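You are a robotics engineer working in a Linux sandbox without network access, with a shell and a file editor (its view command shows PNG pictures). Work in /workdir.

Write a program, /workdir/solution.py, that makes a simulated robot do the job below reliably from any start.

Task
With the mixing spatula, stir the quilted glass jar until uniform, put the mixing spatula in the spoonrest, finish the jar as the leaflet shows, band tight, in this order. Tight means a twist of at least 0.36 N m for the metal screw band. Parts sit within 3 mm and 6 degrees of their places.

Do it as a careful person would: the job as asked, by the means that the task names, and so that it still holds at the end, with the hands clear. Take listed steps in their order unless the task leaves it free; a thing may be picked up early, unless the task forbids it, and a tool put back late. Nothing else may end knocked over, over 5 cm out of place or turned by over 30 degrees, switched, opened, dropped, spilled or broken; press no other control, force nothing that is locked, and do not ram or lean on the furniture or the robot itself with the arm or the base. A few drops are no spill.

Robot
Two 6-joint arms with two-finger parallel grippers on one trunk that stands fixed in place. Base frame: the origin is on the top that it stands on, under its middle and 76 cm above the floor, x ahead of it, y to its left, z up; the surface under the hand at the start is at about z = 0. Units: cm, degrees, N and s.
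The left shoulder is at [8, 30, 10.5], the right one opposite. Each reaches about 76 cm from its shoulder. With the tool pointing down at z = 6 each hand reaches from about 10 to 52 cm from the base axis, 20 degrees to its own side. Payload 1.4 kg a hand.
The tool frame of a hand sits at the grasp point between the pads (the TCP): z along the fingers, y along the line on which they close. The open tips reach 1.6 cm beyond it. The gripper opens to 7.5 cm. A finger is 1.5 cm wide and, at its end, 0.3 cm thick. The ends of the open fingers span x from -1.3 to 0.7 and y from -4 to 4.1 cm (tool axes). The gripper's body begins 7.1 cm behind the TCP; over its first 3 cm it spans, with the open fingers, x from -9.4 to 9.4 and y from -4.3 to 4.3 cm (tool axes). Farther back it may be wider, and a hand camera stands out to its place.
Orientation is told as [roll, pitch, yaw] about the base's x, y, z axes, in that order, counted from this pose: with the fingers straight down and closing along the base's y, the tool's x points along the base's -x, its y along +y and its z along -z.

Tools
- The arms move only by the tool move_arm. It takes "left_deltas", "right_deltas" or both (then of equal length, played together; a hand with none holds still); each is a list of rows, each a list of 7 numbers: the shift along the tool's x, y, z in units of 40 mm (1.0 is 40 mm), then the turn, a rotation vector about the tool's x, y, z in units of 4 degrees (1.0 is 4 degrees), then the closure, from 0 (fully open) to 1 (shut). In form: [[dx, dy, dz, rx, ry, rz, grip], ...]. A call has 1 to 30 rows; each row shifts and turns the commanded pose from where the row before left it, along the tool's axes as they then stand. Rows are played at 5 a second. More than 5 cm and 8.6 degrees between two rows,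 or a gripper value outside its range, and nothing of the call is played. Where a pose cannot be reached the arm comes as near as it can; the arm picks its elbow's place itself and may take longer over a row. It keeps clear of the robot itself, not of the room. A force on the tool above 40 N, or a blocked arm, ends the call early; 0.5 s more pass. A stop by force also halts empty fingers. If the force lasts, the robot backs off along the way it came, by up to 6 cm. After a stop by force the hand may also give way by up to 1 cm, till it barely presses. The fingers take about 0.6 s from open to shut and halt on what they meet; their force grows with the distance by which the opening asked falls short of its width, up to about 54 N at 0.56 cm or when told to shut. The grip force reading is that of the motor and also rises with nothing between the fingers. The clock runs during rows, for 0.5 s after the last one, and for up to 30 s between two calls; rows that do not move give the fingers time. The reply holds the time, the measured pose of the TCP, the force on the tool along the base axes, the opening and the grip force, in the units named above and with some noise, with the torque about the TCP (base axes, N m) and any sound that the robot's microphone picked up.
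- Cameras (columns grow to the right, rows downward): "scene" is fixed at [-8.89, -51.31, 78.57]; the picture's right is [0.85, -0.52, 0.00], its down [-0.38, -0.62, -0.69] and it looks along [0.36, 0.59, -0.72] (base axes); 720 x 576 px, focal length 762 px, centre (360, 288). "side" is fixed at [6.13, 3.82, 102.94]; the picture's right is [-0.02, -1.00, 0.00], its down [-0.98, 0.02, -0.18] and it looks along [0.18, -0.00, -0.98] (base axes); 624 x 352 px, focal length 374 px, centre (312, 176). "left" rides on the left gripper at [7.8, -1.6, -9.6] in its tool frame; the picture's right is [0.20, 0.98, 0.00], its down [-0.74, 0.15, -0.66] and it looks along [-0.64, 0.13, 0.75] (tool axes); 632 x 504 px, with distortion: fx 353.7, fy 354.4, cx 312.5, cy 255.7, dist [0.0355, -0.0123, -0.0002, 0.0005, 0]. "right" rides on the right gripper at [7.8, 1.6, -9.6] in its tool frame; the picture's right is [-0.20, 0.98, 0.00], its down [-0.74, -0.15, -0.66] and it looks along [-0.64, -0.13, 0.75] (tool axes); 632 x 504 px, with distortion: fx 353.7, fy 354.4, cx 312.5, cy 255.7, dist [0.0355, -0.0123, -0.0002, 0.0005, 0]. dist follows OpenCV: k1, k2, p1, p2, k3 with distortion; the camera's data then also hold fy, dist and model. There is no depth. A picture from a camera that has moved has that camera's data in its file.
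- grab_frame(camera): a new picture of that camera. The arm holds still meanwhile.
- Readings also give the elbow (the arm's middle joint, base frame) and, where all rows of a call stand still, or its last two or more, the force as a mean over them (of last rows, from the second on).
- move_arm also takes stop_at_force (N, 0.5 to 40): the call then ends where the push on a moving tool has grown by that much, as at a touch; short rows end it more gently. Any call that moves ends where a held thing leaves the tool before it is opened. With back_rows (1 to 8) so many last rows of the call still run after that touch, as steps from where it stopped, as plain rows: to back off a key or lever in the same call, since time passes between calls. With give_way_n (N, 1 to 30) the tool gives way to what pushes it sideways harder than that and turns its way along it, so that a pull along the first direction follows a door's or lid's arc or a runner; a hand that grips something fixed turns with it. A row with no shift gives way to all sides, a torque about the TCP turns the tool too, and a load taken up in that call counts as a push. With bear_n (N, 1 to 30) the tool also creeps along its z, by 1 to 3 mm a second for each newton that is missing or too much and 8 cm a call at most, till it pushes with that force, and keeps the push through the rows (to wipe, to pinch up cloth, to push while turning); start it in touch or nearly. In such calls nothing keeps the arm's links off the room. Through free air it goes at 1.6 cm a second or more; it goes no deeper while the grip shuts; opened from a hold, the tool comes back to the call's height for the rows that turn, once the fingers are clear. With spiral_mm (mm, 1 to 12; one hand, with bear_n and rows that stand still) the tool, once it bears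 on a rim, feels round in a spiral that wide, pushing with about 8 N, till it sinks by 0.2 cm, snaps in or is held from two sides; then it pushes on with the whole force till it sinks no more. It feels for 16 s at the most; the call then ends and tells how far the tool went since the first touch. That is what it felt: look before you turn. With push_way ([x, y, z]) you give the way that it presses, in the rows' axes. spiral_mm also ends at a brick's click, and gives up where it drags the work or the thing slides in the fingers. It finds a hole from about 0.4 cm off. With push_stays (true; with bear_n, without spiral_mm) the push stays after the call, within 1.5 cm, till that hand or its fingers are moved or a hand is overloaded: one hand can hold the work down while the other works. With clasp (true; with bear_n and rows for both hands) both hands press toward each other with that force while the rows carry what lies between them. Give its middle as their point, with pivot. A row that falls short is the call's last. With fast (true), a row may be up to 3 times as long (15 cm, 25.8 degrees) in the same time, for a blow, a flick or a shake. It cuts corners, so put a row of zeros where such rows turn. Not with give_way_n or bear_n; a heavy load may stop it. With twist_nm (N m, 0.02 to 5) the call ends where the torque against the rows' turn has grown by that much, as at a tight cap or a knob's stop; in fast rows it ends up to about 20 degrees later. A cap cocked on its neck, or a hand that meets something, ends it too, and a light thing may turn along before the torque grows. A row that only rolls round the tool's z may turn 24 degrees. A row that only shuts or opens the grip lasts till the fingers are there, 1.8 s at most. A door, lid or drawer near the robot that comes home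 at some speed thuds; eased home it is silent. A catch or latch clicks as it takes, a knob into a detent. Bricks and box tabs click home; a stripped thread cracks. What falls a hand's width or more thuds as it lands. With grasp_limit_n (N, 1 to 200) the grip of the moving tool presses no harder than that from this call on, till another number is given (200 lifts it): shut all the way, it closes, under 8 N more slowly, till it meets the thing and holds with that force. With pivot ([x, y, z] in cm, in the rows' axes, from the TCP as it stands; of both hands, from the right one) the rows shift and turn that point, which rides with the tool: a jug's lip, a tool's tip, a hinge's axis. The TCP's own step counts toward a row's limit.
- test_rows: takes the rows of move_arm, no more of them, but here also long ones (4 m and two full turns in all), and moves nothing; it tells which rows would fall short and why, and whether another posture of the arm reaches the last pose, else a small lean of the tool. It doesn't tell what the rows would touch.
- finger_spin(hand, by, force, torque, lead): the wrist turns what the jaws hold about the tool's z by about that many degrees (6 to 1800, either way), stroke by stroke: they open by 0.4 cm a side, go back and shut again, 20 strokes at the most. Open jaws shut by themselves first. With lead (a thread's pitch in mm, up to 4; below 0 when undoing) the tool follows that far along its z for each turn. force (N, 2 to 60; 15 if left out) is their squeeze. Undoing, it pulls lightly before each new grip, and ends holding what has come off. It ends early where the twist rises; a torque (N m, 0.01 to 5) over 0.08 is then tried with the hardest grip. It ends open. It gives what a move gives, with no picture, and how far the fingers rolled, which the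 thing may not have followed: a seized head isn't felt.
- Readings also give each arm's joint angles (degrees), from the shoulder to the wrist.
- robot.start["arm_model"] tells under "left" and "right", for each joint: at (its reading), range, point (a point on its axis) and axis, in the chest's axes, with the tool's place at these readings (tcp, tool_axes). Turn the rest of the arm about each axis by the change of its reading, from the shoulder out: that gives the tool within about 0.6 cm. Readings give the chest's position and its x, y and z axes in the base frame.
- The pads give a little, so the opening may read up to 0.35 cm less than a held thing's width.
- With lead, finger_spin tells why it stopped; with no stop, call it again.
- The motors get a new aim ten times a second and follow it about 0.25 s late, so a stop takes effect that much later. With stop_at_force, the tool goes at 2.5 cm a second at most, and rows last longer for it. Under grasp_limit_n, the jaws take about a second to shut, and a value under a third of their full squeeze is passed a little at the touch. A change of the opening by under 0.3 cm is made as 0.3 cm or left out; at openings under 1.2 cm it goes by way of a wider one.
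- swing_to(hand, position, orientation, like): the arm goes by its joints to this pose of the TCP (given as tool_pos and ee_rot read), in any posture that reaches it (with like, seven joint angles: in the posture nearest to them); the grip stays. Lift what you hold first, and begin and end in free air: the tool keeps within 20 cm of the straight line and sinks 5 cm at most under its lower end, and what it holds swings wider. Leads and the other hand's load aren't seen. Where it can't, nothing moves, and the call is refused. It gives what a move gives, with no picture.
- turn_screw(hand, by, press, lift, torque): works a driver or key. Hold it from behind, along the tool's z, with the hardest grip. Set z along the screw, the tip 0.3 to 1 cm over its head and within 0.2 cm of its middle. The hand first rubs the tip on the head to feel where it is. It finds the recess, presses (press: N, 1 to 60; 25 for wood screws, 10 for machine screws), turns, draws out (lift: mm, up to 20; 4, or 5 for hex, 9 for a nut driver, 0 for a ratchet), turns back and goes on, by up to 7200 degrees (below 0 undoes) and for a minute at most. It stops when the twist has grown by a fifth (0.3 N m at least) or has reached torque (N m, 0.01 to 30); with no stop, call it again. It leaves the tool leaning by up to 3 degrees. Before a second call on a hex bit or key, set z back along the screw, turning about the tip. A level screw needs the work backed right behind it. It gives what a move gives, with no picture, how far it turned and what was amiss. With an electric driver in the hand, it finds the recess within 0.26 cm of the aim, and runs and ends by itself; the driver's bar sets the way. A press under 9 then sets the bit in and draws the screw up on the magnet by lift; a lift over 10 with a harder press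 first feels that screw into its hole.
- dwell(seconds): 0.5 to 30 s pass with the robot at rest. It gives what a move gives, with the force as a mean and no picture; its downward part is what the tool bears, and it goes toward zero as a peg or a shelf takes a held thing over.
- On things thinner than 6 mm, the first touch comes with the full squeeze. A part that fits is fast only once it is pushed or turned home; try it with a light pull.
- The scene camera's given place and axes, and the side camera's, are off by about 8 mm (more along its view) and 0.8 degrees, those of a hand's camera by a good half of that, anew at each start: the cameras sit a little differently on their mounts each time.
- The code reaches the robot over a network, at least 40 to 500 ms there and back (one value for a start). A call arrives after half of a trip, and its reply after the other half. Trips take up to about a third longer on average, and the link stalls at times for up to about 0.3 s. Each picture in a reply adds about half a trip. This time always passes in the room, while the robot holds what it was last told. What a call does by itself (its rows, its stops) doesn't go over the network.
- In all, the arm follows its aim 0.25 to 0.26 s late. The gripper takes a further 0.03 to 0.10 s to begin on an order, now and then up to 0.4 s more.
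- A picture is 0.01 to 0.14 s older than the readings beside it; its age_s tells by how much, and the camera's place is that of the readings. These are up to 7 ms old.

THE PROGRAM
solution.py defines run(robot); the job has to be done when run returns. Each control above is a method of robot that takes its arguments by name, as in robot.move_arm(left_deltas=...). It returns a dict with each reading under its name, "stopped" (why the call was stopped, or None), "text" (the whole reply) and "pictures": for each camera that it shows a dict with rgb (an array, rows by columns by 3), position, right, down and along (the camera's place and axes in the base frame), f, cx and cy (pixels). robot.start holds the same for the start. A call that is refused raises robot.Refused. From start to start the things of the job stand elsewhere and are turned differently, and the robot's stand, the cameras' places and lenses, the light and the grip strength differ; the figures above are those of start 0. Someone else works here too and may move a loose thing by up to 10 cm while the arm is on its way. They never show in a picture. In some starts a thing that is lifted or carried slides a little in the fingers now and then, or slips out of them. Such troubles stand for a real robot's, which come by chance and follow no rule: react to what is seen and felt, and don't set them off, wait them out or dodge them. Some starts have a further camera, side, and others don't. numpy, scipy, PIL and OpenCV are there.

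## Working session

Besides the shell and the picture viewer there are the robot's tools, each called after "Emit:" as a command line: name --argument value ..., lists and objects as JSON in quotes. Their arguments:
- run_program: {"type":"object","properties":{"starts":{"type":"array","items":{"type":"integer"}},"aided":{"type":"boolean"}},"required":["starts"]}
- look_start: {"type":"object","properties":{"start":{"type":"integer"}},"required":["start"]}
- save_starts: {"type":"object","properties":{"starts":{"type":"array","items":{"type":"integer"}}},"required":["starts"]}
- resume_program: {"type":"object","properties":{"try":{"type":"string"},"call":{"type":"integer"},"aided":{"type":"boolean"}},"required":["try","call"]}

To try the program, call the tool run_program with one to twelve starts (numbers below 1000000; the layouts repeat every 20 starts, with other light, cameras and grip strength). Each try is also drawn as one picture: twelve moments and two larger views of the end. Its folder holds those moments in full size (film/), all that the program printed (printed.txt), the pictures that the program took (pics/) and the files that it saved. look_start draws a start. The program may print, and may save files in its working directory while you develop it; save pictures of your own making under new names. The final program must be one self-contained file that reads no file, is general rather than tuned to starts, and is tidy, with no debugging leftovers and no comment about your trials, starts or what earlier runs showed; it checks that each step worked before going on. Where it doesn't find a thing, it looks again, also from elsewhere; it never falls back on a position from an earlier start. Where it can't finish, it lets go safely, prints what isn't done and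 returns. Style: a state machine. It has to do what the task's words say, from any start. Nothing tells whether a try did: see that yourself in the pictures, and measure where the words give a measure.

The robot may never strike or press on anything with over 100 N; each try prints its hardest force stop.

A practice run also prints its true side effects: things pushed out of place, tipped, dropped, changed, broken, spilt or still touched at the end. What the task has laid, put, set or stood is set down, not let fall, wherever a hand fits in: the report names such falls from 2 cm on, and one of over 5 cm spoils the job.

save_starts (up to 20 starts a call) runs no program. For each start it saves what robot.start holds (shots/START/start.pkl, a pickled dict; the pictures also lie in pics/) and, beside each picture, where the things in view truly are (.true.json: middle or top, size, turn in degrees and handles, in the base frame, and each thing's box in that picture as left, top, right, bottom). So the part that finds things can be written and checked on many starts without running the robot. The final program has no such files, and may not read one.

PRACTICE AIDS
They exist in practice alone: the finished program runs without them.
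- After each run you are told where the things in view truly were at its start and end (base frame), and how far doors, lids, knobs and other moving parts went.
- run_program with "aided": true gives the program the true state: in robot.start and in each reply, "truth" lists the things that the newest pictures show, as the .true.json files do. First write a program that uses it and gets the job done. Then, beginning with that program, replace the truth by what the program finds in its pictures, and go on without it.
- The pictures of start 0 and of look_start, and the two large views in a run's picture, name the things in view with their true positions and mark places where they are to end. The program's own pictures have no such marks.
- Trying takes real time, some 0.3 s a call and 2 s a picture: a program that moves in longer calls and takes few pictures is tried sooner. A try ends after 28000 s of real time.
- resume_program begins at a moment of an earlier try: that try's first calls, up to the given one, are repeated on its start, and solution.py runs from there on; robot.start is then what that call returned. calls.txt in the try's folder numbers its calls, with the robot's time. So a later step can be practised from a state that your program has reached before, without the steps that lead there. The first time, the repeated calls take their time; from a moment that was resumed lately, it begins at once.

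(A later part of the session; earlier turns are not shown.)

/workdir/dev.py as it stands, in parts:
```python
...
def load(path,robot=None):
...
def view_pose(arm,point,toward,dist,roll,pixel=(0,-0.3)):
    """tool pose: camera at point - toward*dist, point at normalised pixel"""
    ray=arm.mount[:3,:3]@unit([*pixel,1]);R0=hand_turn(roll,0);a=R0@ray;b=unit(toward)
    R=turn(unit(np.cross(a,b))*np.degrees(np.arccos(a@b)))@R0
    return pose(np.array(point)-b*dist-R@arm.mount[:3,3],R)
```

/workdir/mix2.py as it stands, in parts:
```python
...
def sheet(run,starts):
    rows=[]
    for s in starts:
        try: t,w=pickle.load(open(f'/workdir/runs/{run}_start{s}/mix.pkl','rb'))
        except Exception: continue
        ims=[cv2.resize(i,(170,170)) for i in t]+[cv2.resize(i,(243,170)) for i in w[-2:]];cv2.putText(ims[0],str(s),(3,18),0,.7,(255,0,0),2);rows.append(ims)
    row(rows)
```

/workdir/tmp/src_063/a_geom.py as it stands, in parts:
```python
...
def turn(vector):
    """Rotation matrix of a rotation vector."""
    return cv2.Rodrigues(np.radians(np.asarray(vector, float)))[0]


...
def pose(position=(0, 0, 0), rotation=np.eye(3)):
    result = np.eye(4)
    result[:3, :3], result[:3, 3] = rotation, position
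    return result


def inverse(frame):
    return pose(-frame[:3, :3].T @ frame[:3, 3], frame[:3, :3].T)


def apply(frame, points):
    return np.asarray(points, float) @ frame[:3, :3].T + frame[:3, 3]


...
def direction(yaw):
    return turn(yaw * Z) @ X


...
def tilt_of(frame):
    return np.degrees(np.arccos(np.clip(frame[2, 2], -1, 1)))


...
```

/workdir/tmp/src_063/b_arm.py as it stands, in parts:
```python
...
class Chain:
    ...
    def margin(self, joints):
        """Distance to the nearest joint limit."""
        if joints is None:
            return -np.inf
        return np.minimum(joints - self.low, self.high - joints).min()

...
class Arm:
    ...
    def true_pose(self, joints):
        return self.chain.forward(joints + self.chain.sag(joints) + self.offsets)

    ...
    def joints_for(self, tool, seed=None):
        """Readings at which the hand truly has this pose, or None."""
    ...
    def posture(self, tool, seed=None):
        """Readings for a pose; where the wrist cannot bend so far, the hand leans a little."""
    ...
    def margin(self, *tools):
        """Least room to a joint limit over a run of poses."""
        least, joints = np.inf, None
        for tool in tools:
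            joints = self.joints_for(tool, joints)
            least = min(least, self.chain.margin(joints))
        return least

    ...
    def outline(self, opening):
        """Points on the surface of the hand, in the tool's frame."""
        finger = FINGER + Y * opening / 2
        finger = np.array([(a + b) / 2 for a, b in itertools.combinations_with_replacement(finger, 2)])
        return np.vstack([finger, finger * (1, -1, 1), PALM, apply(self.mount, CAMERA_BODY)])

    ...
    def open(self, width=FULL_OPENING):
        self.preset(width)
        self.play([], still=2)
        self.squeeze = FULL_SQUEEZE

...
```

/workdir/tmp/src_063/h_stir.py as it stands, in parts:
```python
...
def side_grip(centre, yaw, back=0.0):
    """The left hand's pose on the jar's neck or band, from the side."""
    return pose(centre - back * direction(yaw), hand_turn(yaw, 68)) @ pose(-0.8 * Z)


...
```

```bash
cd /workdir && cat stirlab.py && python -c "
from mix2 import *
sheet('055',[1,2,3,4,6,7,9,10,11])"; for s in 1 2 7 9; do grep look runs/055_start$s/log.txt | cut -c1-130; done
```

```text
from wrap import *
def which(robot):
    return min(range(20),key=lambda s:np.abs(np.array(pickle.load(open(f'/workdir/shots/{s}/start.pkl','rb'))['pictures']['scene']['position'])-robot.start['pictures']['scene']['position']).sum())
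def tipT(R):
    t=R.T('spatula');j=R.T('quilted');return '%s t%s | jar %s y%s t%s'%(t.get('centre'),t.get('tilt'),j.get('centre'),j['yaw'],j.get('tilt'))
def inspect(bench):
    L,A=bench.arms;jar=bench.places[Jar];ims=[]
    bench.park(A)
    yaw=L.bearing_of(jar)
    for d in (25,-30):
        L.travel(L.posture(pose(jar[:3,3]+8*Z-7.5*direction(yaw+d),hand_turn(yaw+d,40))));ims.append(upright(L.look(),jar[:2,3],3.6,(-1,7.5),55))
    L.travel(L.posture(view_pose(L,jar[:3,3]+5*Z,-Z,20.5,60,(0,-.45))));ims.append(plane(L.look(),jar[:3,3]+5*Z,X,Y,(-3.6,3.6),(-3.6,3.6),55,0))
    montage(ims,4,396,'n.png')
    yaw=side_yaw(bench);neck=jar[:3,3]+9.3*Z
    L.travel(L.posture(side_grip(neck+6*Z,yaw,7)));L.move(side_grip(neck,yaw,4));L.move(side_grip(neck,yaw),speed=3);L.shut(54)
    up=np.array([27,6,28.]);T=pose(up,hand_turn(-60,108))@pose(-.8*Z)
    L.move(side_grip(neck+6*Z,yaw),T,speed=8)
    down=T[:3,0]*np.sin(np.radians(68))+T[:3,2]*np.cos(np.radians(68));bot=up+8.6*down
    A.preset();A.travel(np.array([18,-16,158,-65,33,-30.]));v=A.look()
    a=T[:3,1];ims.append(plane(v,bot,a,np.cross(down,a),(-4,4),(-4,4),50,0));montage(ims,4,396,'n.png')
def main(robot,sweep,tip,pump=0,resume=None):
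    ims=[];sw=core.swirl;us=core.upright_spatula;core.SWEEP=sweep;core.ROUNDS=(2,2)
    core.upright_spatula=lambda b,h:us(b,tip if h<2 else h)
    def swirl2(arm,turns):
        if pump:
            angles = np.linspace(0, 2 * np.pi * abs(turns), 7 * abs(turns) + 1)
            ramp = np.minimum(1, np.minimum(angles, angles[::-1]) / 3)
            path = ramp[:, None] * sweep * np.c_[np.cos(angles), np.sign(turns) * np.sin(angles)]
            path = path @ (arm.target @ arm.hold)[:3, 1:3].T+np.outer(pump*(1-np.cos(1.25*angles))/2,Z)
            levers = np.radians(arm.levers(arm.goal, apply(arm.hold, Spatula.tip)))[:3]
            arm.play(arm.goal + np.c_[path @ np.linalg.inv(levers), 0 * path])
        else: sw(arm,turns)
        R=arm.rig.robot;L=arm.rig.left
        log('swirl',R.t,'tip',apply(arm.pose@arm.hold,Spatula.tip),tipT(R),arm.force.round(1),L.force.round(1),time.strftime('%T'))
        ims.append(L.look().rgb[:440,150:480][::-1,::-1]);montage(ims,4,330,'m.png')
    core.swirl=swirl2
    STATES['take the lid']=(lambda b,t:inspect(b),Lid,'lay the lid on')
    go(robot,resume,until='lay the lid on',scene=False)
look 178.5 [0.   0.1  0.   0.02] None tNone | jar None yNone tNone 04:39:23
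look 192.7 [0.   0.1  0.05 0.05] None tNone | jar None yNone tNone 04:41:01
look 206.8 [0.   0.1  0.04 0.05] None tNone | jar None yNone tNone 04:43:34
look 227.4 [0.   0.09 0.   0.03] None tNone | jar None yNone tNone 04:48:34
look 261.2 [0.   0.1  0.02 0.05] None tNone | jar None yNone tNone 04:55:01
look 182.6 [0.   0.04 0.   0.02] None tNone | jar None yNone tNone 04:39:10
look 197.1 [0.   0.04 0.01 0.03] None tNone | jar None yNone tNone 04:40:52
look 211.3 [0.   0.05 0.01 0.03] None tNone | jar None yNone tNone 04:43:37
look 232.1 [0.   0.04 0.   0.02] None tNone | jar None yNone tNone 04:48:42
look 266.1 [0.   0.04 0.01 0.03] None tNone | jar None yNone tNone 04:55:14
look 166.3 [0.   0.1  0.   0.05] None tNone | jar None yNone tNone 04:38:41
look 179.4 [0.   0.1  0.   0.06] None tNone | jar None yNone tNone 04:40:04
look 192.5 [0.   0.1  0.   0.06] None tNone | jar None yNone tNone 04:41:45
look 212.2 [0.   0.1  0.02 0.07] None tNone | jar None yNone tNone 04:45:51
look 245.1 [0.   0.1  0.   0.06] None tNone | jar None yNone tNone 04:52:45
```

View /workdir/tmp/a.png

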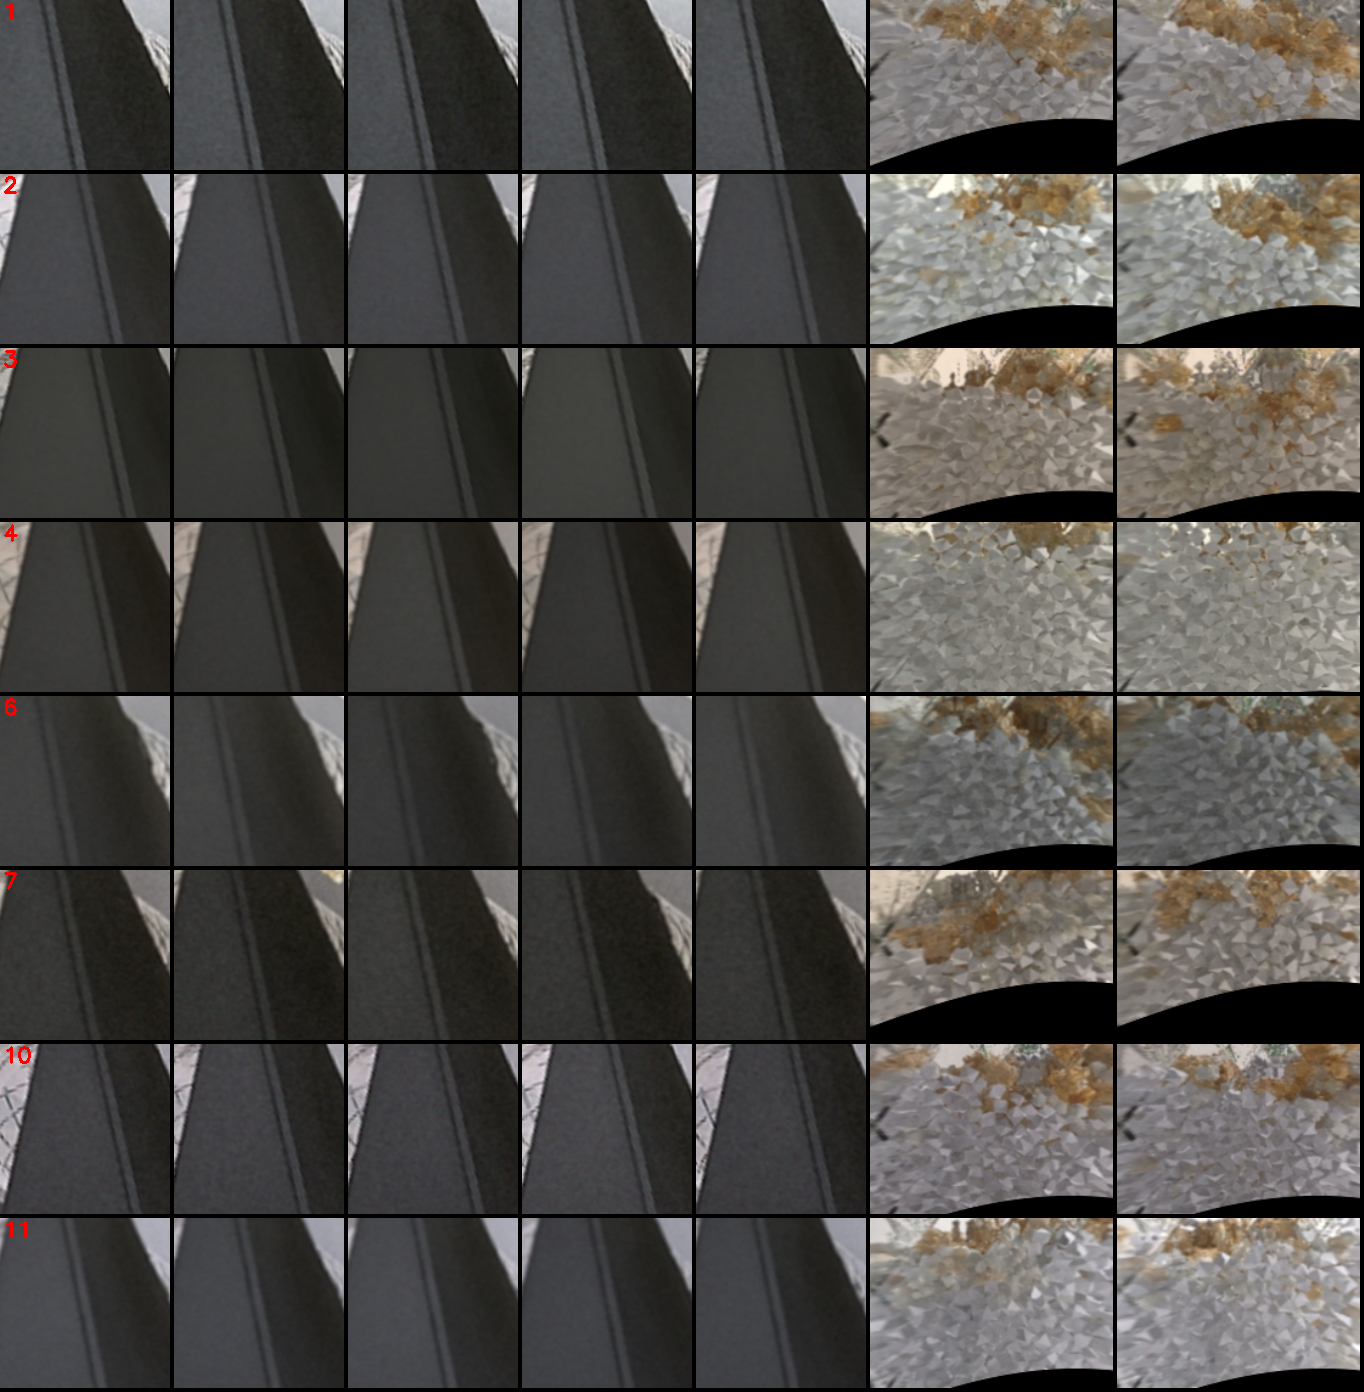

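```bash
cd /workdir && cat > tmp/p1.py <<'E'
import sys;sys.path.insert(0,'/workdir')
from wrap import *
b=pickle.load(open(sorted(glob.glob('runs/062_start63/c*.pkl'))[1],'rb'))['bench'];L,A=b.arms
for yaw in(-40,-60,-80):
  for sg in(1,-1):
    q=L.posture(side_grip(np.array([31,5,15.]),-26));out=[]
    for th,p in((0,(26,-2,16)),(40,(26,-2,13)),(70,(26,-2,9)),(95,(25,-6,8)),(110,(24,-10,8)),(130,(23,-14,8))):
        T=side_grip(np.zeros(3),yaw);T=pose(p,turn(sg*th*direction(yaw)))@T
        q2=L.joints_for(T,q)
        if q2 is None: out.append('x');continue
        q=q2;out.append('%d/%.0f'%(L.chain.margin(q),apply(T,L.outline(6.5))[:,2].min()))
    print(yaw,sg,out,q.round())
for p in((24,-8,0),(24,-2,0),(24,-14,0)):
  for roll in(0,30,60):
    T=view_pose(A,p,-Z,18,roll,(0,-.35));print(p,roll,round(A.margin(T)),apply(T,A.outline(7.5))[:,2].min().round(1),end=' | ')
E
python tmp/p1.py
```

```text
-40 1 ['38/10', '34/7', '21/4', '-2/2', '-18/-1', '-37/-4'] [  88.   66.  108. -116.  154. -155.]
-40 -1 ['38/10', '22/9', '9/4', '-19/2', '-27/-1', '-32/-4'] [  67.   57.  138. -120.  102.  127.]
-60 1 ['36/10', '26/7', '16/4', '-10/2', '-18/-1', '-25/-4'] [  84.   59.  125. -114.  132. -139.]
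-60 -1 ['36/10', '27/9', '19/4', '-11/2', '-22/-1', '-29/-4'] [  57.   57.  135. -117.   73.  134.]
-80 1 ['39/10', '22/7', '7/4', '-18/2', '-24/-1', '-29/-4'] [  77.   57.  135. -118.  106. -130.]
-80 -1 ['39/10', '32/9', '19/4', '-3/2', '-16/-1', '-25/-4'] [  50.   60.  124. -114.   47.  143.]
(24, -8, 0) 0 14 3.3 | (24, -8, 0) 30 4 3.3 | (24, -8, 0) 60 0 3.3 | (24, -2, 0) 0 12 3.3 | (24, -2, 0) 30 -4 3.3 | (24, -2, 0) 60 -14 3.3 | (24, -14, 0) 0 15 3.3 | (24, -14, 0) 30 9 3.3 | (24, -14, 0) 60 8 3.3 | 
```

```bash
cd /workdir && cat > tmp/p1.py <<'E'
import sys;sys.path.insert(0,'/workdir')
from wrap import *
b=pickle.load(open(sorted(glob.glob('runs/062_start63/c*.pkl'))[1],'rb'))['bench'];L,A=b.arms
J=inverse(side_grip(9.3*Z,0))   # jar in hand
q0=L.posture(side_grip(np.array([31,5,15.]),-26));print(q0.round())
for sg in(1,-1):
  q=q0.copy();Q=[]
  for th,p in((0,(28,0,17)),(40,(27,0,13)),(70,(27,0,9)),(90,(27,-2,8)),(100,(26,-6,8)),(110,(25,-10,8)),(122,(24,-14,8)),(135,(23,-17,8))):
    def res(x):
        T=L.true_pose(x);F=T@J;m=np.minimum(x-L.chain.low,L.chain.high-x)
        return np.r_[(apply(F,10*Z)-p)*(1,1,.5),(tilt_of(F)-th)*.5,np.maximum(0,4-m)*2,3*max(0,2.5-apply(T,L.outline(6.5))[:,2].min()),(x-q)*.01,(x[5]-q0[5]-sg*th)*.01]
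    q=least_squares(res,q+np.r_[0,0,0,0,0,sg*10]).x;T=L.true_pose(q);F=T@J;Q.append(q.round().tolist())
    print(sg,th,q.round(),round(tilt_of(F)),apply(F,10*Z).round(1),F[:3,2],apply(T,L.outline(6.5))[:,2].min().round(1),round(L.chain.margin(q)))
  print(Q)
E
python tmp/p1.py
```

```text
[ 56. -25. 142.  -1. 120.  14.]
1 0 [ 63. -22. 137.  -1. 117.  13.] 0 [28.  0. 17.] [-0.  0.  1.] 10.4 38
1 40 [ 54. -22. 143.  -2. 101.  51.] 40 [27. -0. 13.] [0.44 0.47 0.77] 9.5 32
1 70 [ 46. -16. 146.  -3.  87.  80.] 70 [27.  0.  9.] [0.6  0.73 0.34] 5.4 29
1 90 [ 44.  -8. 145.  -7.  77.  99.] 90 [27. -2.  8.] [0.56 0.83 0.  ] 5.0 19
1 100 [ 47.  -0. 140. -10.  73. 110.] 100 [26. -6.  8.] [ 0.55  0.82 -0.17] 5.3 8
1 110 [ 48.  10. 134. -15.  61. 114.] 110 [ 25. -10.   8.] [ 0.61  0.71 -0.34] 3.9 4
1 122 [ 48.  24. 117.  -5.  42. 114.] 122 [ 24.  -14.    8.1] [ 0.65  0.54 -0.53] 2.5 4
1 135 [ 49.  40.  91.  28.  26. 114.] 135 [ 23.  -17.    8.4] [ 0.46  0.53 -0.71] 2.5 4
[[63.0, -22.0, 137.0, -1.0, 117.0, 13.0], [54.0, -22.0, 143.0, -2.0, 101.0, 51.0], [46.0, -16.0, 146.0, -3.0, 87.0, 80.0], [44.0, -8.0, 145.0, -7.0, 77.0, 99.0], [47.0, -0.0, 140.0, -10.0, 73.0, 110.0], [48.0, 10.0, 134.0, -15.0, 61.0, 114.0], [48.0, 24.0, 117.0, -5.0, 42.0, 114.0], [49.0, 40.0, 91.0, 28.0, 26.0, 114.0]]
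-1 0 [ 63. -22. 137.  -1. 117.  13.] 0 [28.  0. 17.] [-0.  0.  1.] 10.4 38
-1 40 [ 71. -12. 133.   6. 126. -18.] 40 [27.  0. 13.] [-0.32 -0.56  0.77] 9.5 42
-1 70 [ 74.  -1. 132.   9. 131. -42.] 70 [27.  0.  9.] [-0.57 -0.75  0.34] 5.3 43
-1 90 [ 77.   6. 129.   9. 134. -63.] 90 [27. -2.  8.] [-0.75 -0.66  0.  ] 4.9 44
-1 100 [ 80.  12. 124.   7. 135. -77.] 100 [26. -6.  8.] [-0.85 -0.49 -0.17] 5.2 41
-1 110 [ 83.  19. 119.   5. 138. -90.] 110 [ 25. -10.   8.] [-0.88 -0.32 -0.34] 3.9 28
-1 122 [  86.   27.  111.    4.  143. -104.] 122 [ 24. -14.   8.] [-0.84 -0.13 -0.53] 2.5 14
-1 135 [  89.   39.   93.   24.  156. -114.] 135 [ 23.  -17.    8.4] [-0.7   0.13 -0.71] 2.5 4
[[63.0, -22.0, 137.0, -1.0, 117.0, 13.0], [71.0, -12.0, 133.0, 6.0, 126.0, -18.0], [74.0, -1.0, 132.0, 9.0, 131.0, -42.0], [77.0, 6.0, 129.0, 9.0, 134.0, -63.0], [80.0, 12.0, 124.0, 7.0, 135.0, -77.0], [83.0, 19.0, 119.0, 5.0, 138.0, -90.0], [86.0, 27.0, 111.0, 4.0, 143.0, -104.0], [89.0, 39.0, 93.0, 24.0, 156.0, -114.0]]
```

```bash
cd /workdir && ls && cmp solution.py tmp/sol_063.py && echo same && ls src && wc -l src/*
```

```text
__pycache__
build.sh
design.py
dev.py
dry.py
dry2.py
ed.py
fit2.py
fitkin.py
hands.py
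kin.py
lab.py
lab2.py
lablab.py
last.sh
lg.sh
meas.py
mix2.py
mixlab.py
mont.py
peel.py
pics
pl.sh
runs
sfm.py
shots
solution.py
src
start0
stirlab.py
t.py
t_calib.py
tfind.py
tips.py
tmp
truth.py
wrap.py
same
a_geom.py
b_arm.py
c_calib.py
d_vision.py
e_things.py
f_bench.py
g_take.py
h_stir.py
i_close.py
j_dress.py
k_machine.py
  105 src/a_geom.py
  417 src/b_arm.py
  107 src/c_calib.py
  275 src/d_vision.py
  175 src/e_things.py
  165 src/f_bench.py
  102 src/g_take.py
  146 src/h_stir.py
  149 src/i_close.py
  204 src/j_dress.py
   70 src/k_machine.py
 1915 total
```

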